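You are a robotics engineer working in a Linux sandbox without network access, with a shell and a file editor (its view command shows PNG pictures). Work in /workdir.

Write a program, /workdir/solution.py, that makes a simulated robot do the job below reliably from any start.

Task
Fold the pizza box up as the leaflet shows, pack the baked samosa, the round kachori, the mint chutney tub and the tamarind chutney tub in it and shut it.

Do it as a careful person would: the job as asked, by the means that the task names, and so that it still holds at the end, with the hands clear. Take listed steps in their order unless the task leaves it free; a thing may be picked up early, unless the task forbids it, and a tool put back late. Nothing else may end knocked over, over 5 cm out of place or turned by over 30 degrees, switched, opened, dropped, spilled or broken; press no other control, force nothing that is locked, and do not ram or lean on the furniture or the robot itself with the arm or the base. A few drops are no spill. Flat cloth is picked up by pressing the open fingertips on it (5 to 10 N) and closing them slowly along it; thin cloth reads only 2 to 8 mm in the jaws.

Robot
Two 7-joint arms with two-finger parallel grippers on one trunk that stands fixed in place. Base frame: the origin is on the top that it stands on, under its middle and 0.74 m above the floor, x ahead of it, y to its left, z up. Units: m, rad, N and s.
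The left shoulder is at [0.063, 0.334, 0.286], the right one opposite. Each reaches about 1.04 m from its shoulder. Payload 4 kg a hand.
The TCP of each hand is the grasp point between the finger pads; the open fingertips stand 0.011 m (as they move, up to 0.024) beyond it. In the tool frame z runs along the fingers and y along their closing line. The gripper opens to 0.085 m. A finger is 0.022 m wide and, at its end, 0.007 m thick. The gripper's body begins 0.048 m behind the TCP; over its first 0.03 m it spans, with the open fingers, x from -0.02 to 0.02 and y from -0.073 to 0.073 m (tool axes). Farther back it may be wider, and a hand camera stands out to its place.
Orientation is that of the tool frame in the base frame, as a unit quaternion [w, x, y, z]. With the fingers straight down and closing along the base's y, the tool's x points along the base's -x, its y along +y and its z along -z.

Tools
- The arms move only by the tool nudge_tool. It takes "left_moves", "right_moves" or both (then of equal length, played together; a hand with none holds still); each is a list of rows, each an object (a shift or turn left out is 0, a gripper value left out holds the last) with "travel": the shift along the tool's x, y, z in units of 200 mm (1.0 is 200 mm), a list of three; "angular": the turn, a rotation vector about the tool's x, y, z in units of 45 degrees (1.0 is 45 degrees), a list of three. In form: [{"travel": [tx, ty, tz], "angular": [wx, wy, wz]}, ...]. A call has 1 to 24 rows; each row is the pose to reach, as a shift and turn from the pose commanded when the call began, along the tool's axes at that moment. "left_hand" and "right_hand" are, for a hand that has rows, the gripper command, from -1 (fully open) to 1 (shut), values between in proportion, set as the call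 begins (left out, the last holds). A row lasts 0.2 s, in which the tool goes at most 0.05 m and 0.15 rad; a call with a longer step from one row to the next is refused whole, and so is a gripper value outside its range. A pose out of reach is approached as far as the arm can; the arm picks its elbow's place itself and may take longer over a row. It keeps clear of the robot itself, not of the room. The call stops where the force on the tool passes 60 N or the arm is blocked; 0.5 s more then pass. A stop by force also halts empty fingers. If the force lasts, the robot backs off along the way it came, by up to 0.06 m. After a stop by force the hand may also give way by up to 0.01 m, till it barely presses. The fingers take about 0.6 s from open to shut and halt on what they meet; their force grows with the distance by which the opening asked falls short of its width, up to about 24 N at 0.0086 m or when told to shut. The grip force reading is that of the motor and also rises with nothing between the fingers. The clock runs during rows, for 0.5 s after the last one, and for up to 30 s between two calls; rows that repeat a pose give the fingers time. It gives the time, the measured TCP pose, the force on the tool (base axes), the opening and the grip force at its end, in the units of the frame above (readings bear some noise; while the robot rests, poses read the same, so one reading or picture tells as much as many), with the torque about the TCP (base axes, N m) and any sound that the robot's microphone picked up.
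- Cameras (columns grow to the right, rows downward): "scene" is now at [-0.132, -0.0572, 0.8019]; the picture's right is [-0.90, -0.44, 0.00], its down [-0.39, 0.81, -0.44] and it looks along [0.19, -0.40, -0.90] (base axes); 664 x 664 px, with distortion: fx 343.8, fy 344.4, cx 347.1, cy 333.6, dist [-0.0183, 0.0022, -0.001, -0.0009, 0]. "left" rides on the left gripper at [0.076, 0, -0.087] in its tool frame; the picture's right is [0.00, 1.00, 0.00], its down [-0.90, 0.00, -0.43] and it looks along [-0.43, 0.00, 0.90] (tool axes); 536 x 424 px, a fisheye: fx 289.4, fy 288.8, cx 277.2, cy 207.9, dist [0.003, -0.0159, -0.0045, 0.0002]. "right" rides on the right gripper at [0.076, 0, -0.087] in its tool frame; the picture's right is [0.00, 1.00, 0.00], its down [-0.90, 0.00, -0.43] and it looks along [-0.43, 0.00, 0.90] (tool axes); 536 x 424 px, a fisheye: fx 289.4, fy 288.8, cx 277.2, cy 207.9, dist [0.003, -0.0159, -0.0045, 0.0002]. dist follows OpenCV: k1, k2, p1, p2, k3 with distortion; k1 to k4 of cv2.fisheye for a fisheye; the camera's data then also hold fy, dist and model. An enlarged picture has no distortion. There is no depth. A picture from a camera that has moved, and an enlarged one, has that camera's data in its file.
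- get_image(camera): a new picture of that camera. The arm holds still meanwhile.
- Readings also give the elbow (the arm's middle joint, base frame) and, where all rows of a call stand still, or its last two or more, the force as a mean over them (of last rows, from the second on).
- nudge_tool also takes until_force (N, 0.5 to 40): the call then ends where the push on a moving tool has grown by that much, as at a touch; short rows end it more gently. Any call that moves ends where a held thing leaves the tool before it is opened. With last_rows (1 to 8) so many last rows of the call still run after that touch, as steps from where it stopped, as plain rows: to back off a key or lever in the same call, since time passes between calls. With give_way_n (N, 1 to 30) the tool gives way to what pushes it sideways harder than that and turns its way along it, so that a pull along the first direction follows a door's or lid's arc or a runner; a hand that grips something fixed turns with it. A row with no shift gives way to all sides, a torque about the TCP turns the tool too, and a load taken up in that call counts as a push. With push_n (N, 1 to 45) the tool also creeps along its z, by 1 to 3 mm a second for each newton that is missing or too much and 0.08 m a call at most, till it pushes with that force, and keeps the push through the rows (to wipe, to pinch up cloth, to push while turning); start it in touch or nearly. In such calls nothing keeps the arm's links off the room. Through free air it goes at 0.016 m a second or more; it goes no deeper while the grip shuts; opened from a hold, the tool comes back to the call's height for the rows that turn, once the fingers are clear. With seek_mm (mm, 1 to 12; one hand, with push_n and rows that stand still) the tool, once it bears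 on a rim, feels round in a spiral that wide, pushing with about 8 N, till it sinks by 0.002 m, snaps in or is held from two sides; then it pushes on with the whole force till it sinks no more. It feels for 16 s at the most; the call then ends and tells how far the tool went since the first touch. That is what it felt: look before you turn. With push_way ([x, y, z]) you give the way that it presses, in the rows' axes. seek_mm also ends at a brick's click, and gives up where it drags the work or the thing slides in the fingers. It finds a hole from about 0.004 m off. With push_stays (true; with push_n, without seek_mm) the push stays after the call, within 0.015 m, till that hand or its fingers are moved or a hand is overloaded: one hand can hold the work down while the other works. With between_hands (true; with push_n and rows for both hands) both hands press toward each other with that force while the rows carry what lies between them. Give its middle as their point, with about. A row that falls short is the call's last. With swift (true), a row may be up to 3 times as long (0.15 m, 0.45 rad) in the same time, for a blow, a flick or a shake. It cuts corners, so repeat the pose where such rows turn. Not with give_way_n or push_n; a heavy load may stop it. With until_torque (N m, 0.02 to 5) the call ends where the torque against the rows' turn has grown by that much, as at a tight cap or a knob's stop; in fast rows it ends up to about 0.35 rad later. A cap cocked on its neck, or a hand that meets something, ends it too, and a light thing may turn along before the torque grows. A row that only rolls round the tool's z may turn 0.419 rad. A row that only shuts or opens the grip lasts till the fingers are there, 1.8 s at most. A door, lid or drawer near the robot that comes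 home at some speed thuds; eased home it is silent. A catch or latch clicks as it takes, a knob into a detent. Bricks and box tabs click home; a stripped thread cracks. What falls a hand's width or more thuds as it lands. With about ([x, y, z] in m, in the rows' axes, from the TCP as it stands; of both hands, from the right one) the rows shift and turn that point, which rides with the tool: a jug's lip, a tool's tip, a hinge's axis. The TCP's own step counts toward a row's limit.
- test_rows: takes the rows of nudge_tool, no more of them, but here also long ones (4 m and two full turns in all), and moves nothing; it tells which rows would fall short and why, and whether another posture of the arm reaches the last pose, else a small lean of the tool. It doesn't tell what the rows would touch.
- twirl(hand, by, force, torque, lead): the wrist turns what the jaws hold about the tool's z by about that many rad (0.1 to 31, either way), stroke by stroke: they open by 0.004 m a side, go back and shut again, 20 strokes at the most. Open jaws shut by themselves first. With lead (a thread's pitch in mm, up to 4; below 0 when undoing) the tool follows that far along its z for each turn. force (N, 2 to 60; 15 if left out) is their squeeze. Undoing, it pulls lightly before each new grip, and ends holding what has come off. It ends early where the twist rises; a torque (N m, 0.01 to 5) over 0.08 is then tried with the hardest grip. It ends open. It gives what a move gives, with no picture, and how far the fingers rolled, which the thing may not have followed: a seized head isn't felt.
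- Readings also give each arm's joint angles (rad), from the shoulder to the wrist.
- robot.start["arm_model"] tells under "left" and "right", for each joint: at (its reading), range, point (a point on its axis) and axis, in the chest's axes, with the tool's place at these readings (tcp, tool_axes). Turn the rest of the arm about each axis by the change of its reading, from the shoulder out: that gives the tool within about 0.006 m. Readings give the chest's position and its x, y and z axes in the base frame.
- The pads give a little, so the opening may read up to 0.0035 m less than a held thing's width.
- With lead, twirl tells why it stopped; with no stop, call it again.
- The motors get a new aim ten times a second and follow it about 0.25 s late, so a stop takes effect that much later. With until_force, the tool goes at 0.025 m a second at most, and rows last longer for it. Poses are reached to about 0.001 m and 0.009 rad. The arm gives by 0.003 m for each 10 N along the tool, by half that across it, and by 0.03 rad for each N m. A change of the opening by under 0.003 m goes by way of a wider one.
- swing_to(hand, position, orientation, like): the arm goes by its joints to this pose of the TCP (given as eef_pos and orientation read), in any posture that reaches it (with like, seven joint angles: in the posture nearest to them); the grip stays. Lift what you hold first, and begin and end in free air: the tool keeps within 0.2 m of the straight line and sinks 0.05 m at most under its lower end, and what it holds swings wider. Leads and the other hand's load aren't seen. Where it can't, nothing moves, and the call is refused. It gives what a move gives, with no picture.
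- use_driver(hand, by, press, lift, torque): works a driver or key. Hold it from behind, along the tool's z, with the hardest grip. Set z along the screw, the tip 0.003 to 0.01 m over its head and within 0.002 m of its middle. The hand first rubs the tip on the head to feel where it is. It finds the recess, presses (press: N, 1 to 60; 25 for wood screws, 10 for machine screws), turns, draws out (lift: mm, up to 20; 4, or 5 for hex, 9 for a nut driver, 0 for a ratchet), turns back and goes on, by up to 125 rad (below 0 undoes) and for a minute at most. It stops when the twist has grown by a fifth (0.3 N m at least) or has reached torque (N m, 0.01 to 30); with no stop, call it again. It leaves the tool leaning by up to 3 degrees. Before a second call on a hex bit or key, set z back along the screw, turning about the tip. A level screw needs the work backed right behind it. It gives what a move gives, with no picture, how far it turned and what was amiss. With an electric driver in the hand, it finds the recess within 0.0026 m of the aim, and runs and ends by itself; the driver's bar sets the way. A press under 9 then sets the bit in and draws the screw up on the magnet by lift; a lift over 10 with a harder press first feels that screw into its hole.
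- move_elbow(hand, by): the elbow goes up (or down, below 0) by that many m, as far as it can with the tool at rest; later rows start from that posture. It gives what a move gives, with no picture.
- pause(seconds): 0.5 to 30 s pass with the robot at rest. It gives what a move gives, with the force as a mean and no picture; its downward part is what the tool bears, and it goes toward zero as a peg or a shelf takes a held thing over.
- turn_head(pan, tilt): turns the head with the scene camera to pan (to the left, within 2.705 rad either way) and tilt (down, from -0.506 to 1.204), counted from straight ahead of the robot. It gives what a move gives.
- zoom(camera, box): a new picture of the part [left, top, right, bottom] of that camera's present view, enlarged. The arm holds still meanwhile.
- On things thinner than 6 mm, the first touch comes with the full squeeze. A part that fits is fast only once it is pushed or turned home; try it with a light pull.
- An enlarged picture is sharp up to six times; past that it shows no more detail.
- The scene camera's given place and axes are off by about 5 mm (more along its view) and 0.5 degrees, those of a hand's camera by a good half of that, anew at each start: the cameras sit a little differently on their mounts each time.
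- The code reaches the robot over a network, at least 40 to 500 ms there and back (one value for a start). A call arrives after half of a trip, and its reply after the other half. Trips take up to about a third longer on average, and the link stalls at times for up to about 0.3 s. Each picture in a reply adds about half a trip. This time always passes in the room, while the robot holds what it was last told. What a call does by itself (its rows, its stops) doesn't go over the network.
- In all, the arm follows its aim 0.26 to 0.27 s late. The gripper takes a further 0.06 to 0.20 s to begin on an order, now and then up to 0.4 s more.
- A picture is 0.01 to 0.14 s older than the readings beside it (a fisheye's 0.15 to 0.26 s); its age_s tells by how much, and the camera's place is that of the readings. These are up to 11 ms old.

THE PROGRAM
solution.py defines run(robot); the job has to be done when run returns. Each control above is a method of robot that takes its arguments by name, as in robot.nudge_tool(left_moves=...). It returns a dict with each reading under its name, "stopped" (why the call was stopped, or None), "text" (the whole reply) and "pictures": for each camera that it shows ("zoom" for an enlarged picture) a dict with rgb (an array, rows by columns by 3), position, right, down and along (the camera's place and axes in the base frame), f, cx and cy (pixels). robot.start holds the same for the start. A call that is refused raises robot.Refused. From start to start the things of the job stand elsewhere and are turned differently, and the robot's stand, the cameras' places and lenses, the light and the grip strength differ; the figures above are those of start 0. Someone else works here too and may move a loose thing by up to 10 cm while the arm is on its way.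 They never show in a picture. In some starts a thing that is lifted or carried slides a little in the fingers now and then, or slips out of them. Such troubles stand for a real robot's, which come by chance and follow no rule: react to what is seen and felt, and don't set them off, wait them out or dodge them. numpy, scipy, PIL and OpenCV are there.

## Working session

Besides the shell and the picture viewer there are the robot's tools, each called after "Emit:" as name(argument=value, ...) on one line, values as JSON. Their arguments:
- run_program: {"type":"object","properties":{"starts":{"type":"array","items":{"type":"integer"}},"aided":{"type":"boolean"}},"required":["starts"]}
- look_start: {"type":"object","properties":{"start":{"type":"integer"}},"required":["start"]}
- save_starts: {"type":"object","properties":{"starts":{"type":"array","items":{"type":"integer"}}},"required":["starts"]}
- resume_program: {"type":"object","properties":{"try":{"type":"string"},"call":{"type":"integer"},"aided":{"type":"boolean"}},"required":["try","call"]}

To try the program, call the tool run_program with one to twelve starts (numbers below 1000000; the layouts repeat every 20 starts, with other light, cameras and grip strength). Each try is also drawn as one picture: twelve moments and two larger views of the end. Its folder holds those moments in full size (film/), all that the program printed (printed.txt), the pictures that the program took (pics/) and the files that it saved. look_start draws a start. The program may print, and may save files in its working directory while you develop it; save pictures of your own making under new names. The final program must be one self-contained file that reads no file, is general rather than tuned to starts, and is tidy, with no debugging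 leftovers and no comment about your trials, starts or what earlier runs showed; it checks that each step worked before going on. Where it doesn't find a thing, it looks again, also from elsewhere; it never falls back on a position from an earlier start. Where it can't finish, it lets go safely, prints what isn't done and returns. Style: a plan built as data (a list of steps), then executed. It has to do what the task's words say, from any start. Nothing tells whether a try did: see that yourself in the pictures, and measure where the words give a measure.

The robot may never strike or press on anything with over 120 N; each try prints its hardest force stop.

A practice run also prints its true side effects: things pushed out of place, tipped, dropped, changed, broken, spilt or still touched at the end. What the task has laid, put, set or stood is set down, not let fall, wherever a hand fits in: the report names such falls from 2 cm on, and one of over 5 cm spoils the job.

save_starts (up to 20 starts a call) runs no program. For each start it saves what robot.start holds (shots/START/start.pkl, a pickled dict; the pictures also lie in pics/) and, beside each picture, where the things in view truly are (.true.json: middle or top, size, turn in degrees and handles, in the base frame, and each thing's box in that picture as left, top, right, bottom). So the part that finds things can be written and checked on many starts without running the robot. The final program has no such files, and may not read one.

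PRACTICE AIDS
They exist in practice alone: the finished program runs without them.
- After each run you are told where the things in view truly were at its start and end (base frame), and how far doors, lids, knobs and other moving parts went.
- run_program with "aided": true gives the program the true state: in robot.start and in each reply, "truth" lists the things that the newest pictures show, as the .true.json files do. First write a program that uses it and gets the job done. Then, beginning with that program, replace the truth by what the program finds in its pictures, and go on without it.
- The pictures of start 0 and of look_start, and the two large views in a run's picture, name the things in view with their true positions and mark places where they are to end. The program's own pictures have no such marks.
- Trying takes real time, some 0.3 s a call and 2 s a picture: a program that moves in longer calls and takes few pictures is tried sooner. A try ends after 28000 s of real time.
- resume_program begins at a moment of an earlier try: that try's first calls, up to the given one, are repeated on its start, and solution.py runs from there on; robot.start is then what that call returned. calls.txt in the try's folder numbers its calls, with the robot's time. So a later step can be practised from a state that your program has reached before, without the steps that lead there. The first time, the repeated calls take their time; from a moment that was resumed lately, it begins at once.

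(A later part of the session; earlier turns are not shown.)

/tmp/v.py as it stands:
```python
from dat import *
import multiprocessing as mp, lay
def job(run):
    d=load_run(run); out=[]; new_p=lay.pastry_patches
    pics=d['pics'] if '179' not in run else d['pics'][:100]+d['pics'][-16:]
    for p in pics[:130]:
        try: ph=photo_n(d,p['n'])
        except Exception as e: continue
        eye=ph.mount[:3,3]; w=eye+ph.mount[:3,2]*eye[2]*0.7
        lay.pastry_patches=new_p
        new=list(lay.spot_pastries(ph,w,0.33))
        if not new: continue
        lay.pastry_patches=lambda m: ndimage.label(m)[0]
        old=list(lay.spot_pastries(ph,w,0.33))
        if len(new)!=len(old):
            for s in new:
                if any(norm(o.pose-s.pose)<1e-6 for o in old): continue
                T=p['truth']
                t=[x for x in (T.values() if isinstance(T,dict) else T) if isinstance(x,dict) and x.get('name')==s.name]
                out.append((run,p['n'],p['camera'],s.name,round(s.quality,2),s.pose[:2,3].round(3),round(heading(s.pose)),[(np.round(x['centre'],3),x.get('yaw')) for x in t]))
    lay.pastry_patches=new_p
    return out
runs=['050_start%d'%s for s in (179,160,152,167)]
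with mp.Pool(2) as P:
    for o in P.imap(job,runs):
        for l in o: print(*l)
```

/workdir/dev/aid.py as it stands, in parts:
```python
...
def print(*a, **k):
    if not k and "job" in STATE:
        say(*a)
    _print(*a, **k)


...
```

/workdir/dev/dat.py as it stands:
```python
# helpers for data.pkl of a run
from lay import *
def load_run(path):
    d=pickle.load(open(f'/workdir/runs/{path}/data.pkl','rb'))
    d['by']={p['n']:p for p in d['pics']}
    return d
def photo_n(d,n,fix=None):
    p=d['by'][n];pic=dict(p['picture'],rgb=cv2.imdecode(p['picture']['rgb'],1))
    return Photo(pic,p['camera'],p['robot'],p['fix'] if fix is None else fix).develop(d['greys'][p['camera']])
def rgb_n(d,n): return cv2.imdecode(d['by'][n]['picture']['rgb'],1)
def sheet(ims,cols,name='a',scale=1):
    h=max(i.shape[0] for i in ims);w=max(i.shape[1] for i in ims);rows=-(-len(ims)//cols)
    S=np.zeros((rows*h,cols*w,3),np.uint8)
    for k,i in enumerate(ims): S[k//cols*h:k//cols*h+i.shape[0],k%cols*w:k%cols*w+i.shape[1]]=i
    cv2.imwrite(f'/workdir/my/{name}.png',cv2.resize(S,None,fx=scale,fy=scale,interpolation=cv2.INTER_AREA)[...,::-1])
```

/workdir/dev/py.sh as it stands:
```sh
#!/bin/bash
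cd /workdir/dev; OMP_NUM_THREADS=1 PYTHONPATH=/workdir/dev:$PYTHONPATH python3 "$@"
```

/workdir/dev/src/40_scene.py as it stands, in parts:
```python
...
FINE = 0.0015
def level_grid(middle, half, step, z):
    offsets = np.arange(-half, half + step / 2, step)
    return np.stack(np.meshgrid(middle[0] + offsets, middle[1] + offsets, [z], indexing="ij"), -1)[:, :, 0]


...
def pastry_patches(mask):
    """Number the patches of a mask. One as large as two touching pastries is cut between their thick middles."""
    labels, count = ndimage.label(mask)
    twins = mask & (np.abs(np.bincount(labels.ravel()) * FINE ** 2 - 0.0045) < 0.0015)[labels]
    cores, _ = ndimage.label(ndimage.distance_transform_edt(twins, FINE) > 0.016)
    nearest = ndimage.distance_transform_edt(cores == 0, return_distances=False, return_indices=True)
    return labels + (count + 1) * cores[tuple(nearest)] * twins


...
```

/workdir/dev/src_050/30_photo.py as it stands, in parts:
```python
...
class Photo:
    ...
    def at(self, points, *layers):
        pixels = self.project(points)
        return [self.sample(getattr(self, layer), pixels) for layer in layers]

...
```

```bash
cd /workdir; head -40 solution.py; grep -n "#" solution.py | grep -v "\-\-\-\-" | cut -c1-190
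```

```text
"""Fold a flat pizza box as its leaflet shows, pack four snacks in it and shut it.

Lengths are in metres, forces in newtons, and angles in degrees unless a name says otherwise.
"""
import functools
import itertools
from collections import Counter, namedtuple

import cv2
import numpy as np
from numpy.linalg import inv, norm
from scipy import ndimage
from scipy.spatial.distance import cdist
from scipy.spatial.transform import Rotation

HANDS = ("left", "right")
OTHER, SIDE = {"left": "right", "right": "left"}, {"left": 1, "right": -1}


class Failed(Exception):
    """A step could not be done."""


# ---------------------------------------------------------------- poses

def frame(rotation=np.eye(3), origin=(0, 0, 0)):
    pose = np.eye(4)
    pose[:3, :3], pose[:3, 3] = rotation, origin
    return pose


def shift(x=0.0, y=0.0, z=0.0):
    return frame(origin=(x, y, z))


def sin(angle):
    return np.sin(np.radians(angle))


def cos(angle):
113:OPEN = 0.085                     # widest opening of the jaws
115:STIFFNESS = 1900.0               # N/m with which a fingertip resists being pushed off its aim
116:MOST_STRAIN = 0.031              # an arm that is pushed much farther off its aim counts as blocked
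364:# The box's frame lies on the counter under the floor's middle, with y towards the lid. A panel's
365:# frame lies in the middle of its crease, with x out to its free edge and z out of its inner face.
543:DOUBT = 60                       # pixels by which an unlikely outcome has to fit better to be believed
762:CELL, TALLEST = 0.01, 0.28        # the map's grain, and the height above which nothing stands on the counter
888:APART = 0.02                     # the least gap between the two arms
889:SNUG = 0.005                     # the least gap between an arm and anything else
890:ROOMY = 0.03                     # a gap beyond which more room is of no use
891:HIGH = 0.34                      # a TCP at this height is clear of everything on the counter
892:LIFTING = 5                      # rows that stand for the lifting of an elbow
1063:HOLD_FORCE = 33.0                # with which the holding hand presses the box on the counter
1064:GENTLY = 0.004                   # length of a row that lands a finger on something hard
1157:# A style lists the values that a pose may be varied by, each with its cost in metres of clearance.
1185:    footing = 0.03               # how far inside the counter's edge the holding hand must press
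1186:    push = 6                     # with which the holding hand leans against the working one; 0 if a light hold will do
1187:    ranges = 0.98, 0.94          # how far from their shoulders the working and the holding hand are strong enough
1188:    together = slice(None)       # the working hand's poses that the holding hand has to be clear of
1189:    width = 0.0                  # the widest opening of the working hand
1190:    fixed = {}                   # the angles at which the finished fold locks panels
1368:    span = 0.1067                # from the front crease to the inner wall's edge
1369:    thick = 0.0097               # of the finished wall
1576:WALL_GRIP = 0.04                 # opening with which the jaws come down over a wall
1577:GRASP, HOVER = 0.027, 0.09       # height of the TCP at a snack, and how far above that a snack is carried
1578:LOOSE, LOAD = 0.066, 0.03        # opening that frees a snack, and how far a snack hangs below the TCP
1629:PLAN = [                         # the steps of one stage may come in any order; those without a kind pack a snack
1925:SETBACKS = 25                    # how many failed attempts the job puts up withgrep: warning: stray \ before -
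grep: warning: stray \ before -
grep: warning: stray \ before -
```

```bash
cd /workdir/dev; cat > /tmp/v2.py <<'EOF'
from dat import *
ims=[]
for run,n,mid in (('050_start179',77,(0.52,-0.558)),('050_start160',109,(0.188,0.121))):
    d=load_run(run); ph=photo_n(d,n)
    grid = level_grid(mid, 0.12, FINE, 0.012)
    pastry,rgb,seen=ph.at(grid,'pastry','rgb','open')
    m=ndimage.binary_fill_holes(ndimage.binary_opening(pastry > 0.5, iterations=3))
    L=pastry_patches(m)
    print([(l,round((L==l).sum()*FINE**2,4)) for l in np.unique(L)])
    u=np.unique(L,return_inverse=True)[1].reshape(L.shape)
    ims+= [np.uint8(rgb),np.uint8(np.dstack([u*70%256,u*110%256,u*170%256]))]
sheet(ims,4,scale=2)
EOF
./py.sh /tmp/v2.py
```

```text
[(np.int32(0), np.float64(0.0525)), (np.int32(1), np.float64(0.0009)), (np.int32(5), np.float64(0.0009)), (np.int32(8), np.float64(0.0012)), (np.int32(11), np.float64(0.0029))]
[(np.int32(0), np.float64(0.0537)), (np.int32(1), np.float64(0.0012)), (np.int32(2), np.float64(0.0001)), (np.int32(4), np.float64(0.0003)), (np.int32(8), np.float64(0.0017)), (np.int32(13), np.float64(0.0013))]
```

View /workdir/my/a.png

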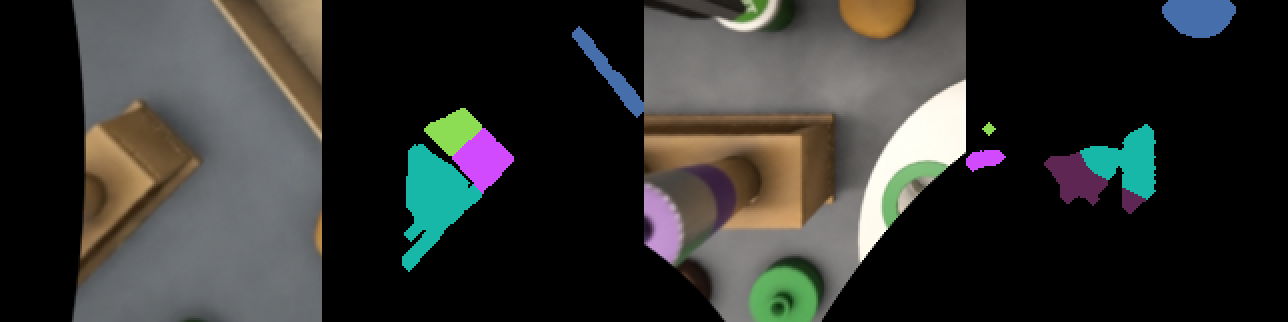

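```bash
cd /workdir/dev; sed -i 's/distance_transform_edt(twins, FINE) > 0.016/distance_transform_edt(twins, FINE) > 0.018/' src/40_scene.py; sed -i 's/for s in (179,.*)\]/for s in (179,160)]/' /tmp/v.py
timeout 100 ./py.sh /tmp/v.py | awk '{print $1,$2,$3,$4,$5,$6,$7,$8,$9,$10}' | tail -22; cd /workdir; dev/x.sh
```

```text
050_start179 50 left round kachori 0.84 [ 0.576 -0.414] 51
050_start179 52 right round kachori 0.84 [ 0.574 -0.411] 32
050_start179 52 right baked samosa 0.93 [ 0.617 -0.373] -5
050_start179 53 left round kachori 0.83 [ 0.576 -0.415] 45
050_start179 55 right round kachori 0.83 [ 0.574 -0.411] 45
050_start179 55 right baked samosa 0.94 [ 0.617 -0.373] -4
050_start179 56 left round kachori 0.84 [ 0.576 -0.414] 60
050_start179 59 left round kachori 0.85 [ 0.576 -0.414] 47
050_start179 75 right round kachori 0.84 [ 0.575 -0.411] 40
050_start179 75 right baked samosa 0.92 [ 0.617 -0.374] -5
050_start179 77 left round kachori 0.97 [ 0.574 -0.413] 37
050_start179 77 left baked samosa 0.86 [ 0.614 -0.376] -7
050_start179 78 right round kachori 0.78 [ 0.575 -0.41 ]
050_start179 78 right baked samosa 0.93 [ 0.618 -0.373] -3
050_start179 80 left round kachori 0.97 [ 0.575 -0.414] 34
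050_start179 80 left baked samosa 0.89 [ 0.616 -0.377] -8
050_start179 83 left round kachori 0.96 [ 0.575 -0.414] 46
050_start179 83 left baked samosa 0.86 [ 0.616 -0.377] -7
050_start179 100 right round kachori 0.95 [ 0.574 -0.412] 31
050_start179 100 right baked samosa 0.97 [ 0.618 -0.377] -7
050_start179 316 right round kachori 0.95 [ 0.574 -0.412] 31
050_start179 316 right baked samosa 0.96 [ 0.618 -0.376] -7
```

Emit:
run_program(starts=[201,202,203,204,205,210,215,216,217,219])

```text
start 201: the program ran to its end; ended at 855 s after 447 calls; force stops 0; side effects: none; picture: runs/051_start201/film.png
truly, at the start (base frame, m): pizza box middle [0.2, -0.533, 0.002], turned -168.0 degrees; baked samosa middle [0.17, -0.098, 0.013], turned 115.0 degrees; pizza box inside top [0.2, -0.534, 0.003], turned -168.0 degrees; round kachori middle [0.019, -0.104, 0.014], turned -154.0 degrees; mint chutney tub middle [0.116, -0.201, 0.016], turned -94.0 degrees; tamarind chutney tub middle [0.283, -0.161, 0.016], turned -174.0 degrees; pizza box left back ear middle [0.339, -0.628, 0.002], turned to 0.0 degrees (shut 90.0, open 0.0); pizza box left side middle [0.314, -0.509, 0.002], turned to 0.0 degrees (shut 90.0, open 0.0); rose kulfi cone middle [0.19, 0.04, 0.056], turned 90.0 degrees; pink cone lid middle [0.295, 0.125, 0.01], turned 90.0 degrees; mango kulfi cone middle [0.19, 0.105, 0.056], turned 90.0 degrees; pizza box left front ear middle [0.29, -0.389, 0.002], turned to -0.0 degrees (shut 90.0, open 0.0); pizza box left lid wing middle [0.353, -0.749, 0.002], turned to 0.0 degrees (shut 90.0, open 0.0); pizza box back wall middle [0.224, -0.652, 0.002], turned to -0.0 degrees (shut 90.0, open 0.0); chocolate kulfi cone middle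 [0.19, 0.17, 0.056], turned 90.0 degrees; brown cone lid middle [0.295, 0.215, 0.01], turned 90.0 degrees
truly, at the end (base frame, m): pizza box middle [0.304, -0.301, 0.002], turned 166.0 degrees; pizza box inside top [0.304, -0.303, 0.003], turned 166.0 degrees; pizza box wall top middle [0.328, -0.211, 0.053], turned to 87.3 degrees (shut 90.0, open 0.0); pizza box lid middle [0.303, -0.308, 0.049], turned to 93.8 degrees (shut 90.0, open 0.0); pizza box inner wall middle [0.327, -0.214, 0.028], turned to 91.9 degrees (shut 90.0, open 0.0); pizza box front wall middle [0.329, -0.207, 0.027], turned to 89.4 degrees (shut 90.0, open 0.0); pizza box lid flap middle [0.326, -0.219, 0.025], turned to 86.1 degrees (shut 90.0, open 0.0); pizza box left lid wing middle [0.384, -0.326, 0.029], turned to 100.0 degrees (shut 90.0, open 0.0); pizza box right lid wing middle [0.223, -0.284, 0.029], turned to 100.5 degrees (shut 90.0, open 0.0); pizza box left side middle [0.393, -0.324, 0.027], turned to 89.7 degrees (shut 90.0, open 0.0); pizza box back wall middle [0.28, -0.396, 0.027], turned to 88.3 degrees (shut 90.0, open 0.0); pizza box right side middle [0.216, -0.278, 0.027], turned to 89.8 degrees (shut 90.0, open 0.0); rose kulfi cone middle [0.19, 0.04, 0.056], turned 90.0 degrees; mango kulfi cone middle [0.19, 0.105, 0.056], turned 90.0 degrees
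truly, parts that move: pizza box left back ear turns from 90 (shut) to 0 (open) degrees: 0 at the start, -78.8 to 160 on the way, 93.5 at the end; pizza box left side turns from 90 (shut) to 0 (open) degrees: 0 at the start, 0 to 161.4 on the way, 89.7 at the end; pizza box left front ear turns from 90 (shut) to 0 (open) degrees: -0 at the start, -78.9 to 156.3 on the way, 89.6 at the end; pizza box left lid wing turns from 90 (shut) to 0 (open) degrees: 0 at the start, 0 to 172 on the way, 100 at the end; pizza box back wall turns from 90 (shut) to 0 (open) degrees: -0 at the start, -0 to 90.6 on the way, 88.3 at the end; pizza box lid turns from 90 (shut) to 0 (open) degrees: 0 at the start, -0.3 to 93.8 on the way, 93.8 at the end; pizza box front wall turns from 90 (shut) to 0 (open) degrees: -0 at the start, -0 to 90.6 on the way, 89.4 at the end; pizza box inner wall turns from 90 (shut) to 0 (open) degrees: 0 at the start, 0 to 108.9 on the way, 91.9 at the end
Setback: the tamarind chutney tub is not in the jaws
The box is folded, packed and shut.

start 202: the program ran to its end; ended at 893 s after 427 calls; force stops 0; side effects: none; picture: runs/051_start202/film.png
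truly, at the start (base frame, m): pizza box middle [0.243, -0.358, 0.002], turned 167.0 degrees; baked samosa middle [0.271, 0.038, 0.013], turned 5.0 degrees; pizza box inside top [0.243, -0.36, 0.003], turned 167.0 degrees; round kachori middle [0.348, 0.154, 0.014], turned -44.0 degrees; mint chutney tub middle [0.146, 0.121, 0.016], turned 84.0 degrees; tamarind chutney tub middle [0.184, -0.106, 0.016], turned 110.0 degrees; pizza box left lid wing middle [0.294, -0.619, 0.002], turned to 0.0 degrees (shut 90.0, open 0.0); pizza box left back ear middle [0.331, -0.503, 0.002], turned to 0.0 degrees (shut 90.0, open 0.0); pizza box left side middle [0.358, -0.384, 0.002], turned to 0.0 degrees (shut 90.0, open 0.0); pizza box lid middle [0.191, -0.592, 0.002], turned to 0.0 degrees (shut 90.0, open 0.0); pizza box back wall middle [0.216, -0.478, 0.002], turned to -0.0 degrees (shut 90.0, open 0.0); pizza box lid flap middle [0.166, -0.701, 0.002], turned to 0.0 degrees (shut 90.0, open 0.0); pizza box left front ear middle [0.385, -0.265, 0.002], turned to -0.0 degrees (shut 90.0, open 0.0); pizza box inner wall middle [0.283, -0.183, 0.002], turned to 0.0 degrees (shut 90.0, open 0.0); pizza box right lid wing middle [0.085, -0.571, 0.002], turned to 0.0 degrees (shut 90.0, open 0.0)
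truly, at the end (base frame, m): pizza box middle [0.354, -0.264, 0.002], turned 170.0 degrees; pizza box inside top [0.354, -0.265, 0.003], turned 170.0 degrees; pizza box wall top middle [0.37, -0.172, 0.053], turned to 85.9 degrees (shut 90.0, open 0.0); pizza box lid middle [0.353, -0.27, 0.049], turned to 93.4 degrees (shut 90.0, open 0.0); pizza box inner wall middle [0.369, -0.175, 0.028], turned to 93.2 degrees (shut 90.0, open 0.0); pizza box front wall middle [0.37, -0.168, 0.027], turned to 89.5 degrees (shut 90.0, open 0.0); pizza box lid flap middle [0.368, -0.179, 0.025], turned to 86.6 degrees (shut 90.0, open 0.0); pizza box left lid wing middle [0.436, -0.281, 0.029], turned to 100.8 degrees (shut 90.0, open 0.0); pizza box back wall middle [0.338, -0.36, 0.027], turned to 88.7 degrees (shut 90.0, open 0.0); pizza box right side middle [0.264, -0.249, 0.027], turned to 89.8 degrees (shut 90.0, open 0.0); pizza box left side middle [0.444, -0.279, 0.027], turned to 89.7 degrees (shut 90.0, open 0.0)
truly, parts that move: pizza box left lid wing turns from 90 (shut) to 0 (open) degrees: 0 at the start, 0 to 172 on the way, 100.8 at the end; pizza box left back ear turns from 90 (shut) to 0 (open) degrees: 0 at the start, -78.9 to 161 on the way, 93.6 at the end; pizza box left side turns from 90 (shut) to 0 (open) degrees: 0 at the start, 0 to 161.5 on the way, 89.7 at the end; pizza box lid turns from 90 (shut) to 0 (open) degrees: 0 at the start, -0.2 to 93.4 on the way, 93.4 at the end; pizza box back wall turns from 90 (shut) to 0 (open) degrees: -0 at the start, -0 to 90.6 on the way, 88.7 at the end; pizza box lid flap turns from 90 (shut) to 0 (open) degrees: 0 at the start, 0 to 114.8 on the way, 86.6 at the end; pizza box left front ear turns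 from 90 (shut) to 0 (open) degrees: -0 at the start, -78.9 to 157.8 on the way, 89.6 at the end; pizza box inner wall turns from 90 (shut) to 0 (open) degrees: 0 at the start, 0 to 109.5 on the way, 93.2 at the end
The box is folded, packed and shut.

start 203: the program ran to its end; ended at 1130 s after 456 calls; force stops 0; side effects: none; picture: runs/051_start203/film.png
truly, at the start (base frame, m): pizza box middle [0.246, -0.214, 0.002], turned -4.0 degrees; baked samosa middle [0.037, 0.167, 0.013], turned -169.0 degrees; pizza box inside top [0.246, -0.212, 0.003], turned -4.0 degrees; round kachori middle [0.287, 0.276, 0.014], turned 102.0 degrees; mint chutney tub middle [0.167, 0.204, 0.016], turned -11.0 degrees; tamarind chutney tub middle [0.356, 0.193, 0.016], turned -114.0 degrees; pizza box right lid wing middle [0.369, 0.021, 0.002], turned to 0.0 degrees (shut 90.0, open 0.0); pizza box right back ear middle [0.371, -0.1, 0.002], turned to 0.0 degrees (shut 90.0, open 0.0); rose kulfi cone middle [0.19, 0.34, 0.056], turned 90.0 degrees; mango kulfi cone middle [0.19, 0.405, 0.056], turned 90.0 degrees; pizza box lid middle [0.262, 0.025, 0.002], turned to 0.0 degrees (shut 90.0, open 0.0); pink cone lid middle [0.295, 0.425, 0.01], turned 90.0 degrees; pizza box back wall middle [0.254, -0.092, 0.002], turned to -0.0 degrees (shut 90.0, open 0.0); chocolate kulfi cone middle [0.19, 0.47, 0.056], turned 90.0 degrees; pizza box lid flap middle [0.27, 0.137, 0.002], turned to 0.0 degrees (shut 90.0, open 0.0); brown cone lid middle [0.295, 0.515, 0.01], turned 90.0 degrees
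truly, at the end (base frame, m): pizza box inside top [0.294, -0.289, 0.003], turned -8.0 degrees; pizza box wall top middle [0.28, -0.384, 0.053], turned to 84.0 degrees (shut 90.0, open 0.0); pizza box lid middle [0.294, -0.284, 0.049], turned to 93.9 degrees (shut 90.0, open 0.0); pizza box inner wall middle [0.281, -0.38, 0.028], turned to 95.1 degrees (shut 90.0, open 0.0); pizza box front wall middle [0.28, -0.387, 0.027], turned to 89.5 degrees (shut 90.0, open 0.0); pizza box lid flap middle [0.281, -0.375, 0.025], turned to 85.9 degrees (shut 90.0, open 0.0); pizza box left lid wing middle [0.212, -0.275, 0.029], turned to 101.8 degrees (shut 90.0, open 0.0); pizza box right lid wing middle [0.376, -0.299, 0.029], turned to 101.0 degrees (shut 90.0, open 0.0); pizza box back wall middle [0.307, -0.195, 0.027], turned to 88.1 degrees (shut 90.0, open 0.0); pizza box right side middle [0.384, -0.304, 0.027], turned to 89.8 degrees (shut 90.0, open 0.0); pizza box left side middle [0.203, -0.278, 0.027], turned to 89.7 degrees (shut 90.0, open 0.0); box leaflet middle [-0.105, -0.297, 0.133], turned 89.0 degrees
truly, parts that move: pizza box right lid wing turns from 90 (shut) to 0 (open) degrees: 0 at the start, 0 to 172 on the way, 101 at the end; pizza box right back ear turns from 90 (shut) to 0 (open) degrees: 0 at the start, -78.8 to 163.6 on the way, 93.8 at the end; pizza box lid turns from 90 (shut) to 0 (open) degrees: 0 at the start, -0.3 to 94 on the way, 93.9 at the end; pizza box back wall turns from 90 (shut) to 0 (open) degrees: -0 at the start, -0 to 90.7 on the way, 88.1 at the end; pizza box lid flap turns from 90 (shut) to 0 (open) degrees: 0 at the start, 0 to 115.5 on the way, 85.9 at the end; pizza box right side turns from 90 (shut) to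 0 (open) degrees: 0 at the start, 0 to 161.1 on the way, 89.8 at the end; pizza box left lid wing turns from 90 (shut) to 0 (open) degrees: 0 at the start, 0 to 172 on the way, 101.8 at the end; pizza box left back ear turns from 90 (shut) to 0 (open) degrees: 0 at the start, -72.5 to 169.4 on the way, 94.8 at the end
The box is folded, packed and shut.

start 204: the program ran to its end; ended at 1058 s after 508 calls; force stops 0; side effects: none; picture: runs/051_start204/film.png
truly, at the start (base frame, m): pizza box middle [0.242, -0.309, 0.002], turned -165.0 degrees; baked samosa middle [0.185, 0.033, 0.013], turned 23.0 degrees; pizza box inside top [0.243, -0.31, 0.003], turned -165.0 degrees; round kachori middle [0.094, -0.053, 0.014], turned 7.0 degrees; mint chutney tub middle [0.355, -0.079, 0.016], turned 98.0 degrees; tamarind chutney tub middle [0.19, 0.127, 0.016], turned 11.0 degrees; pizza box left front ear middle [0.324, -0.161, 0.002], turned to -0.0 degrees (shut 90.0, open 0.0); pizza box left lid wing middle [0.408, -0.516, 0.002], turned to 0.0 degrees (shut 90.0, open 0.0); pizza box left back ear middle [0.386, -0.397, 0.002], turned to 0.0 degrees (shut 90.0, open 0.0); pizza box inner wall middle [0.197, -0.135, 0.002], turned to 0.0 degrees (shut 90.0, open 0.0); pizza box wall top middle [0.204, -0.163, 0.002], turned to -0.0 degrees (shut 90.0, open 0.0); pizza box lid middle [0.303, -0.54, 0.002], turned to 0.0 degrees (shut 90.0, open 0.0); pizza box front wall middle [0.211, -0.191, 0.002], turned to -0.0 degrees (shut 90.0, open 0.0); pizza box lid flap middle [0.332, -0.649, 0.002], turned to 0.0 degrees (shut 90.0, open 0.0); pizza box back wall middle [0.273, -0.427, 0.002], turned to -0.0 degrees (shut 90.0,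 open 0.0); pizza box left side middle [0.356, -0.279, 0.002], turned to 0.0 degrees (shut 90.0, open 0.0)
truly, at the end (base frame, m): pizza box inside top [0.325, -0.29, 0.003], turned -174.0 degrees; pizza box wall top middle [0.315, -0.195, 0.053], turned to 82.0 degrees (shut 90.0, open 0.0); pizza box lid middle [0.326, -0.295, 0.049], turned to 93.9 degrees (shut 90.0, open 0.0); pizza box inner wall middle [0.315, -0.199, 0.028], turned to 97.1 degrees (shut 90.0, open 0.0); pizza box front wall middle [0.314, -0.192, 0.027], turned to 89.5 degrees (shut 90.0, open 0.0); pizza box lid flap middle [0.316, -0.203, 0.025], turned to 86.0 degrees (shut 90.0, open 0.0); pizza box right lid wing middle [0.243, -0.301, 0.029], turned to 100.1 degrees (shut 90.0, open 0.0); pizza box back wall middle [0.336, -0.385, 0.027], turned to 88.2 degrees (shut 90.0, open 0.0); pizza box left lid wing middle [0.408, -0.283, 0.029], turned to 100.4 degrees (shut 90.0, open 0.0); pizza box right side middle [0.234, -0.298, 0.027], turned to 89.8 degrees (shut 90.0, open 0.0); pizza box left side middle [0.416, -0.278, 0.027], turned to 89.8 degrees (shut 90.0, open 0.0)
truly, parts that move: pizza box left front ear turns from 90 (shut) to 0 (open) degrees: -0 at the start, -78.8 to 160.5 on the way, 89.6 at the end; pizza box left lid wing turns from 90 (shut) to 0 (open) degrees: 0 at the start, 0 to 172 on the way, 100.4 at the end; pizza box left back ear turns from 90 (shut) to 0 (open) degrees: 0 at the start, -78.9 to 161.5 on the way, 94.9 at the end; pizza box inner wall turns from 90 (shut) to 0 (open) degrees: 0 at the start, 0 to 109.1 on the way, 97.1 at the end; pizza box wall top turns from 90 (shut) to 0 (open) degrees: -0 at the start, -0 to 97.7 on the way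, 82 at the end; pizza box lid turns from 90 (shut) to 0 (open) degrees: 0 at the start, -0.4 to 93.9 on the way, 93.9 at the end; pizza box front wall turns from 90 (shut) to 0 (open) degrees: -0 at the start, -0 to 90.6 on the way, 89.5 at the end; pizza box lid flap turns from 90 (shut) to 0 (open) degrees: 0 at the start, 0 to 116.6 on the way, 86 at the end
Setback: its edge slipped off the finger
Setback: the right side did not stay folded
Setback: the fingers met something beside the tamarind chutney tub
Setback: no hand can slide the box
The box is folded, packed and shut.

start 205: the program ran to its end; ended at 4005 s after 1596 calls; force stops 0; side effects: none; picture: runs/051_start205/film.png
truly, at the start (base frame, m): pizza box middle [0.202, -0.785, 0.002], turned 162.0 degrees; baked samosa middle [0.197, -0.498, 0.013], turned 30.0 degrees; pizza box inside top [0.202, -0.786, 0.003], turned 162.0 degrees; round kachori middle [0.29, -0.45, 0.014], turned -104.0 degrees; mint chutney tub middle [0.193, -0.337, 0.016], turned -132.0 degrees; tamarind chutney tub middle [0.303, -0.327, 0.016], turned -55.0 degrees; box leaflet middle [-0.063, -0.661, 0.133], turned 84.0 degrees; pizza box right side middle [0.091, -0.749, 0.002], turned to 0.0 degrees (shut 90.0, open 0.0); pizza box right back ear middle [0.054, -0.865, 0.002], turned to 0.0 degrees (shut 90.0, open 0.0); pizza box back wall middle [0.165, -0.901, 0.002], turned to -0.0 degrees (shut 90.0, open 0.0); pizza box right front ear middle [0.128, -0.633, 0.002], turned to -0.0 degrees (shut 90.0, open 0.0); pizza box right lid wing middle [0.027, -0.984, 0.002], turned to 0.0 degrees (shut 90.0, open 0.0); chocolate kulfi cone middle [0.19, -0.03, 0.056], turned 90.0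 degrees; mango kulfi cone middle [0.19, -0.095, 0.056], turned 90.0 degrees; pizza box front wall middle [0.24, -0.668, 0.002], turned to -0.0 degrees (shut 90.0, open 0.0); pizza box lid middle [0.13, -1.013, 0.002], turned to 0.0 degrees (shut 90.0, open 0.0)
truly, at the end (base frame, m): pizza box middle [0.285, -0.388, 0.002], turned -165.0 degrees; baked samosa middle [0.079, -0.216, 0.013], turned -151.0 degrees; pizza box inside top [0.285, -0.39, 0.003], turned -165.0 degrees; round kachori middle [0.068, -0.088, 0.014], turned 131.0 degrees; mint chutney tub middle [0.066, 0.152, 0.016], turned 138.0 degrees; tamarind chutney tub middle [0.34, -1.048, 0.016], turned 35.0 degrees; pizza box wall top middle [0.261, -0.298, 0.053], turned to 83.8 degrees (shut 90.0, open 0.0); pizza box lid flap middle [0.368, -0.711, 0.086], turned to 15.8 degrees (shut 90.0, open 0.0); pizza box lid middle [0.343, -0.613, 0.037], turned to 22.9 degrees (shut 90.0, open 0.0); pizza box inner wall middle [0.262, -0.302, 0.028], turned to 95.4 degrees (shut 90.0, open 0.0); pizza box front wall middle [0.26, -0.295, 0.027], turned to 89.5 degrees (shut 90.0, open 0.0); pizza box left front ear middle [0.322, -0.282, 0.028], turned to 89.6 degrees (shut 90.0, open 0.0); pizza box left lid wing middle [0.447, -0.589, 0.038], turned to -0.0 degrees (shut 90.0, open 0.0); pizza box right lid wing middle [0.24, -0.643, 0.038], turned to -0.0 degrees (shut 90.0, open 0.0); pizza box left side middle [0.374, -0.365, 0.027], turned to 88.9 degrees (shut 90.0, open 0.0); pizza box left back ear middle [0.369, -0.459, 0.028], turned to 97.1 degrees (shut 90.0, open 0.0)
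truly, parts that move: pizza box right side turns from 90 (shut) to 0 (open) degrees: 0 at the start, 0 to 155.6 on the way, 88.9 at the end; pizza box right back ear turns from 90 (shut) to 0 (open) degrees: 0 at the start, -55.7 to 170.5 on the way, 102.3 at the end; pizza box back wall turns from 90 (shut) to 0 (open) degrees: -0 at the start, -1.7 to 0.3 on the way, -0 at the end; pizza box right front ear turns from 90 (shut) to 0 (open) degrees: -0 at the start, -61.7 to 156.9 on the way, 89.6 at the end; pizza box right lid wing turns from 90 (shut) to 0 (open) degrees: 0 at the start, 0 to 0.1 on the way, -0 at the end; pizza box front wall turns from 90 (shut) to 0 (open) degrees: -0 at the start, -0 to 90.7 on the way, 89.5 at the end; pizza box lid turns from 90 (shut) to 0 (open) degrees: 0 at the start, -0.1 to 47.3 on the way, 22.9 at the end; pizza box inner wall turns from 90 (shut) to 0 (open) degrees: 0 at the start, 0 to 109.6 on the way, 95.4 at the end
Setback: the back wall did not stay folded
Setback: the back wall did not stay folded
Setback: the back wall did not stay folded
Setback: the back wall did not stay folded
Setback: the back wall did not stay folded
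Setback: the back wall did not stay folded
Setback: the back wall did not stay folded
Setback: the back wall did not stay folded
Setback: the back wall did not stay folded
Setback: the back wall did not stay folded
Setback: the back wall did not stay folded
Setback: the back wall did not stay folded
Setback: the back wall did not stay folded
Setback: the back wall did not stay folded
Setback: the back wall did not stay folded
Setback: the back wall did not stay folded
Setback: the back wall did not stay folded
Setback: the back wall did not stay folded
Setback: the back wall did not stay folded
Setback: the back wall did not stay folded
Setback: the back wall did not stay folded
Setback: the back wall did not stay folded
Setback: the back wall did not stay folded
Setback: the back wall did not stay folded
Setback: the back wall did not stay folded
Setback: the back wall did not stay folded
Stopped: the back wall did not stay folded. Not done: fold the left back ear, fold the right back ear, fold the back wall, fold the left wing, fold the right wing, fold the flap, pack the baked samosa, pack the round kachori, pack the mint chutney tub, pack the tamarind chutney tub, fold the lid

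start 210: the program ran to its end; ended at 959 s after 482 calls; force stops 0; side effects: none; picture: runs/051_start210/film.png
truly, at the start (base frame, m): pizza box middle [0.264, -0.534, 0.002], turned -163.0 degrees; baked samosa middle [0.139, -0.104, 0.013], turned 7.0 degrees; pizza box inside top [0.265, -0.535, 0.003], turned -163.0 degrees; round kachori middle [0.263, -0.083, 0.014], turned 146.0 degrees; mint chutney tub middle [0.096, -0.23, 0.016], turned 35.0 degrees; tamarind chutney tub middle [0.239, -0.21, 0.016], turned -42.0 degrees; pizza box left side middle [0.377, -0.499, 0.002], turned to 0.0 degrees (shut 90.0, open 0.0); pizza box left front ear middle [0.341, -0.382, 0.002], turned to -0.0 degrees (shut 90.0, open 0.0); pizza box left back ear middle [0.412, -0.616, 0.002], turned to 0.0 degrees (shut 90.0, open 0.0); rose kulfi cone middle [0.19, 0.04, 0.056], turned 90.0 degrees; pizza box front wall middle [0.229, -0.417, 0.002], turned to -0.0 degrees (shut 90.0, open 0.0); pizza box wall top middle [0.22, -0.389, 0.002], turned to -0.0 degrees (shut 90.0, open 0.0); mango kulfi cone middle [0.19, 0.105, 0.056], turned 90.0 degrees; pizza box back wall middle [0.3, -0.651, 0.002], turned to -0.0 degrees (shut 90.0, open 0.0); pizza box inner wall middle [0.212, -0.362, 0.002], turned to -0.0 degrees (shut 90.0, open 0.0); pink cone lid middle [0.295, 0.125, 0.01], turned 90.0 degrees
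truly, at the end (base frame, m): pizza box middle [0.361, -0.264, 0.002], turned 155.0 degrees; pizza box inside top [0.36, -0.266, 0.003], turned 155.0 degrees; pizza box lid middle [0.358, -0.27, 0.049], turned to 93.5 degrees (shut 90.0, open 0.0); pizza box wall top middle [0.401, -0.18, 0.053], turned to 82.0 degrees (shut 90.0, open 0.0); pizza box right lid wing middle [0.284, -0.232, 0.029], turned to 100.2 degrees (shut 90.0, open 0.0); pizza box right side middle [0.278, -0.225, 0.027], turned to 89.8 degrees (shut 90.0, open 0.0); pizza box back wall middle [0.319, -0.352, 0.027], turned to 88.5 degrees (shut 90.0, open 0.0); pizza box inner wall middle [0.399, -0.183, 0.028], turned to 97.1 degrees (shut 90.0, open 0.0); pizza box left lid wing middle [0.435, -0.303, 0.029], turned to 99.9 degrees (shut 90.0, open 0.0); pizza box lid flap middle [0.397, -0.187, 0.025], turned to 86.4 degrees (shut 90.0, open 0.0); pizza box front wall middle [0.402, -0.177, 0.027], turned to 89.5 degrees (shut 90.0, open 0.0); pizza box left side middle [0.444, -0.303, 0.027], turned to 89.8 degrees (shut 90.0, open 0.0); rose kulfi cone middle [0.19, 0.04, 0.056], turned 90.0 degrees; mango kulfi cone middle [0.19, 0.105, 0.056], turned 90.0 degrees
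truly, parts that move: pizza box left side turns from 90 (shut) to 0 (open) degrees: 0 at the start, 0 to 161.3 on the way, 89.8 at the end; pizza box left front ear turns from 90 (shut) to 0 (open) degrees: -0 at the start, -78.9 to 158.9 on the way, 89.6 at the end; pizza box left back ear turns from 90 (shut) to 0 (open) degrees: 0 at the start, -78.9 to 162.2 on the way, 95.4 at the end; pizza box front wall turns from 90 (shut) to 0 (open) degrees: -0 at the start, -0 to 90.5 on the way, 89.5 at the end; pizza box wall top turns from 90 (shut) to 0 (open) degrees: -0 at the start, -0 to 98 on the way, 82 at the end; pizza box back wall turns from 90 (shut) to 0 (open) degrees: -0 at the start, -0.1 to 90.7 on the way, 88.5 at the end; pizza box inner wall turns from 90 (shut) to 0 (open) degrees: -0 at the start, -0 to 109.4 on the way, 97.1 at the end; pizza box lid turns from 90 (shut) to 0 (open) degrees: 0 at the start, -0.2 to 93.5 on the way, 93.5 at the end
Setback: its edge slipped off the finger
Setback: the left side did not stay folded
The box is folded, packed and shut.

start 215: the program ran to its end; ended at 1075 s after 554 calls; force stops 0; side effects: none; picture: runs/051_start215/film.png
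truly, at the start (base frame, m): pizza box middle [0.201, -0.502, 0.002], turned 170.0 degrees; baked samosa middle [0.322, -0.184, 0.013], turned -27.0 degrees; pizza box inside top [0.201, -0.504, 0.003], turned 170.0 degrees; round kachori middle [0.094, -0.191, 0.014], turned 160.0 degrees; mint chutney tub middle [0.237, -0.204, 0.016], turned -10.0 degrees; tamarind chutney tub middle [0.245, -0.079, 0.016], turned -62.0 degrees; pizza box left side middle [0.316, -0.523, 0.002], turned to 0.0 degrees (shut 90.0, open 0.0); pizza box left back ear middle [0.295, -0.642, 0.002], turned to 0.0 degrees (shut 90.0, open 0.0); pizza box left front ear middle [0.337, -0.402, 0.002], turned to -0.0 degrees (shut 90.0, open 0.0); pizza box left lid wing middle [0.265, -0.76, 0.002], turned to 0.0 degrees (shut 90.0, open 0.0); pizza box back wall middle [0.18, -0.623, 0.002], turned to -0.0 degrees (shut 90.0, open 0.0); pizza box front wall middle [0.222, -0.382, 0.002], turned to -0.0 degrees (shut 90.0, open 0.0); pizza box wall top middle [0.227, -0.353, 0.002], turned to -0.0 degrees (shut 90.0, open 0.0); pink cone lid middle [0.295, 0.125, 0.01], turned 90.0 degrees; rose kulfi cone middle [0.19, 0.04, 0.056], turned 90.0 degrees; pizza box inner wall middle [0.232, -0.326, 0.002], turned to 0.0 degrees (shut 90.0, open 0.0)
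truly, at the end (base frame, m): pizza box middle [0.351, -0.168, 0.002], turned -178.0 degrees; pizza box inside top [0.351, -0.17, 0.003], turned -178.0 degrees; pizza box wall top middle [0.348, -0.074, 0.053], turned to 85.5 degrees (shut 90.0, open 0.0); pizza box lid middle [0.352, -0.175, 0.049], turned to 94.4 degrees (shut 90.0, open 0.0); pizza box inner wall middle [0.348, -0.078, 0.028], turned to 93.7 degrees (shut 90.0, open 0.0); pizza box front wall middle [0.348, -0.071, 0.027], turned to 89.5 degrees (shut 90.0, open 0.0); pizza box lid flap middle [0.349, -0.083, 0.025], turned to 85.4 degrees (shut 90.0, open 0.0); pizza box right lid wing middle [0.268, -0.175, 0.029], turned to 99.2 degrees (shut 90.0, open 0.0); pizza box left lid wing middle [0.435, -0.169, 0.029], turned to 99.9 degrees (shut 90.0, open 0.0); pizza box back wall middle [0.355, -0.265, 0.027], turned to 87.7 degrees (shut 90.0, open 0.0); pizza box right side middle [0.26, -0.171, 0.027], turned to 89.8 degrees (shut 90.0, open 0.0); pizza box left side middle [0.443, -0.165, 0.027], turned to 89.6 degrees (shut 90.0, open 0.0); rose kulfi cone middle [0.19, 0.04, 0.056], turned 90.0 degrees; mango kulfi cone middle [0.19, 0.105, 0.056], turned 90.0 degrees; pink cone lid middle [0.295, 0.125, 0.01], turned 90.0 degrees; chocolate kulfi cone middle [0.19, 0.17, 0.056], turned 90.0 degrees
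truly, parts that move: pizza box left side turns from 90 (shut) to 0 (open) degrees: 0 at the start, 0 to 161.1 on the way, 89.6 at the end; pizza box left back ear turns from 90 (shut) to 0 (open) degrees: 0 at the start, -78.9 to 164.1 on the way, 93.5 at the end; pizza box left front ear turns from 90 (shut) to 0 (open) degrees: -0 at the start, -78.9 to 154.5 on the way, 89.6 at the end; pizza box left lid wing turns from 90 (shut) to 0 (open) degrees: 0 at the start, 0 to 172 on the way, 99.9 at the end; pizza box back wall turns from 90 (shut) to 0 (open) degrees: -0 at the start, -0.1 to 90.6 on the way, 87.7 at the end; pizza box front wall turns from 90 (shut) to 0 (open) degrees: -0 at the start, -0 to 90.8 on the way, 89.5 at the end; pizza box wall top turns from 90 (shut) to 0 (open) degrees: -0 at the start, -0.1 to 98 on the way, 85.5 at the end; pizza box inner wall turns from 90 (shut) to 0 (open) degrees: 0 at the start, 0 to 108.7 on the way, 93.7 at the end
Setback: its edge slipped off the finger
Setback: the right side did not stay folded
Setback: the back wall did not stay folded
Setback: the baked samosa is not in the jaws
The box is folded, packed and shut.

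start 216: the program ran to its end; ended at 1210 s after 560 calls; force stops 0; side effects: none; picture: runs/051_start216/film.png
truly, at the start (base frame, m): pizza box middle [0.225, -0.689, 0.002], turned -159.0 degrees; baked samosa middle [0.328, -0.235, 0.013], turned 67.0 degrees; pizza box inside top [0.226, -0.691, 0.003], turned -159.0 degrees; round kachori middle [0.223, -0.3, 0.014], turned 13.0 degrees; mint chutney tub middle [0.291, -0.396, 0.016], turned -130.0 degrees; tamarind chutney tub middle [0.19, -0.411, 0.016], turned 142.0 degrees; pizza box left front ear middle [0.291, -0.533, 0.002], turned to -0.0 degrees (shut 90.0, open 0.0); pizza box left side middle [0.335, -0.648, 0.002], turned to 0.0 degrees (shut 90.0, open 0.0); pizza box wall top middle [0.172, -0.548, 0.002], turned to -0.0 degrees (shut 90.0, open 0.0); pizza box front wall middle [0.182, -0.575, 0.002], turned to -0.0 degrees (shut 90.0, open 0.0); pizza box inner wall middle [0.162, -0.521, 0.002], turned to 0.0 degrees (shut 90.0, open 0.0); pink cone lid middle [0.295, -0.075, 0.01], turned 90.0 degrees; brown cone lid middle [0.295, 0.015, 0.01], turned 90.0 degrees; pizza box left back ear middle [0.378, -0.762, 0.002], turned to 0.0 degrees (shut 90.0, open 0.0); chocolate kulfi cone middle [0.19, -0.03, 0.056], turned 90.0 degrees; mango kulfi cone middle [0.19, -0.095, 0.056], turned 90.0 degrees
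truly, at the end (base frame, m): pizza box middle [0.346, -0.264, 0.002], turned 171.0 degrees; pizza box inside top [0.346, -0.265, 0.003], turned 171.0 degrees; pizza box wall top middle [0.36, -0.171, 0.053], turned to 83.2 degrees (shut 90.0, open 0.0); pizza box lid middle [0.345, -0.27, 0.049], turned to 93.5 degrees (shut 90.0, open 0.0); pizza box inner wall middle [0.36, -0.175, 0.028], turned to 95.9 degrees (shut 90.0, open 0.0); pizza box front wall middle [0.361, -0.168, 0.027], turned to 89.5 degrees (shut 90.0, open 0.0); pizza box lid flap middle [0.359, -0.179, 0.025], turned to 86.5 degrees (shut 90.0, open 0.0); rose kulfi cone middle [0.19, -0.16, 0.056], turned 90.0 degrees; pizza box right lid wing middle [0.263, -0.254, 0.029], turned to 100.7 degrees (shut 90.0, open 0.0); pizza box left lid wing middle [0.428, -0.28, 0.029], turned to 100.8 degrees (shut 90.0, open 0.0); pizza box right side middle [0.256, -0.25, 0.027], turned to 89.8 degrees (shut 90.0, open 0.0); pizza box back wall middle [0.331, -0.36, 0.027], turned to 88.6 degrees (shut 90.0, open 0.0); pizza box left side middle [0.436, -0.278, 0.027], turned to 90.0 degrees (shut 90.0, open 0.0); mango kulfi cone middle [0.19, -0.095, 0.056], turned 90.0 degrees; pink cone lid middle [0.295, -0.075, 0.01], turned 90.0 degrees; chocolate kulfi cone middle [0.19, -0.03, 0.056], turned 90.0 degrees
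truly, parts that move: pizza box left front ear turns from 90 (shut) to 0 (open) degrees: -0 at the start, -78.4 to 158 on the way, 89.6 at the end; pizza box left side turns from 90 (shut) to 0 (open) degrees: 0 at the start, 0 to 160.9 on the way, 90 at the end; pizza box wall top turns from 90 (shut) to 0 (open) degrees: -0 at the start, -0.9 to 98 on the way, 83.2 at the end; pizza box front wall turns from 90 (shut) to 0 (open) degrees: -0 at the start, -0 to 90.6 on the way, 89.5 at the end; pizza box inner wall turns from 90 (shut) to 0 (open) degrees: 0 at the start, -1 to 109.6 on the way, 95.9 at the end; pizza box left back ear turns from 90 (shut) to 0 (open) degrees: 0 at the start, -78.4 to 165.4 on the way, 92.8 at the end; pizza box back wall turns from 90 (shut) to 0 (open) degrees: -0 at the start, -0.1 to 90.6 on the way, 88.6 at the end; pizza box right side turns from 90 (shut) to 0 (open) degrees: 0 at the start, 0 to 160.7 on the way, 89.8 at the end
Setback: the hands have no room to fold the left side
Setback: its edge slipped off the finger
Setback: the front wall did not stay folded
The box is folded, packed and shut.

start 217: the program ran to its end; ended at 963 s after 469 calls; force stops 0; side effects: none; picture: runs/051_start217/film.png
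truly, at the start (base frame, m): pizza box middle [0.234, -0.543, 0.002], turned -152.0 degrees; baked samosa middle [0.353, -0.339, 0.013], turned 41.0 degrees; pizza box inside top [0.235, -0.544, 0.003], turned -152.0 degrees; round kachori middle [0.279, -0.221, 0.014], turned -155.0 degrees; mint chutney tub middle [0.257, -0.132, 0.016], turned -117.0 degrees; tamarind chutney tub middle [0.08, -0.095, 0.016], turned -161.0 degrees; pizza box left side middle [0.337, -0.487, 0.002], turned to 0.0 degrees (shut 90.0, open 0.0); pizza box left back ear middle [0.395, -0.595, 0.002], turned to 0.0 degrees (shut 90.0, open 0.0); rose kulfi cone middle [0.19, 0.04, 0.056], turned 90.0 degrees; pizza box left front ear middle [0.279, -0.38, 0.002], turned to -0.0 degrees (shut 90.0, open 0.0); mango kulfi cone middle [0.19, 0.105, 0.056], turned 90.0 degrees; pink cone lid middle [0.295, 0.125, 0.01], turned 90.0 degrees; pizza box back wall middle [0.292, -0.651, 0.002], turned to -0.0 degrees (shut 90.0, open 0.0); pizza box left lid wing middle [0.444, -0.706, 0.002], turned to 0.0 degrees (shut 90.0, open 0.0); chocolate kulfi cone middle [0.19, 0.17, 0.056], turned 90.0 degrees; pizza box front wall middle [0.176, -0.435, 0.002], turned to -0.0 degrees (shut 90.0, open 0.0)
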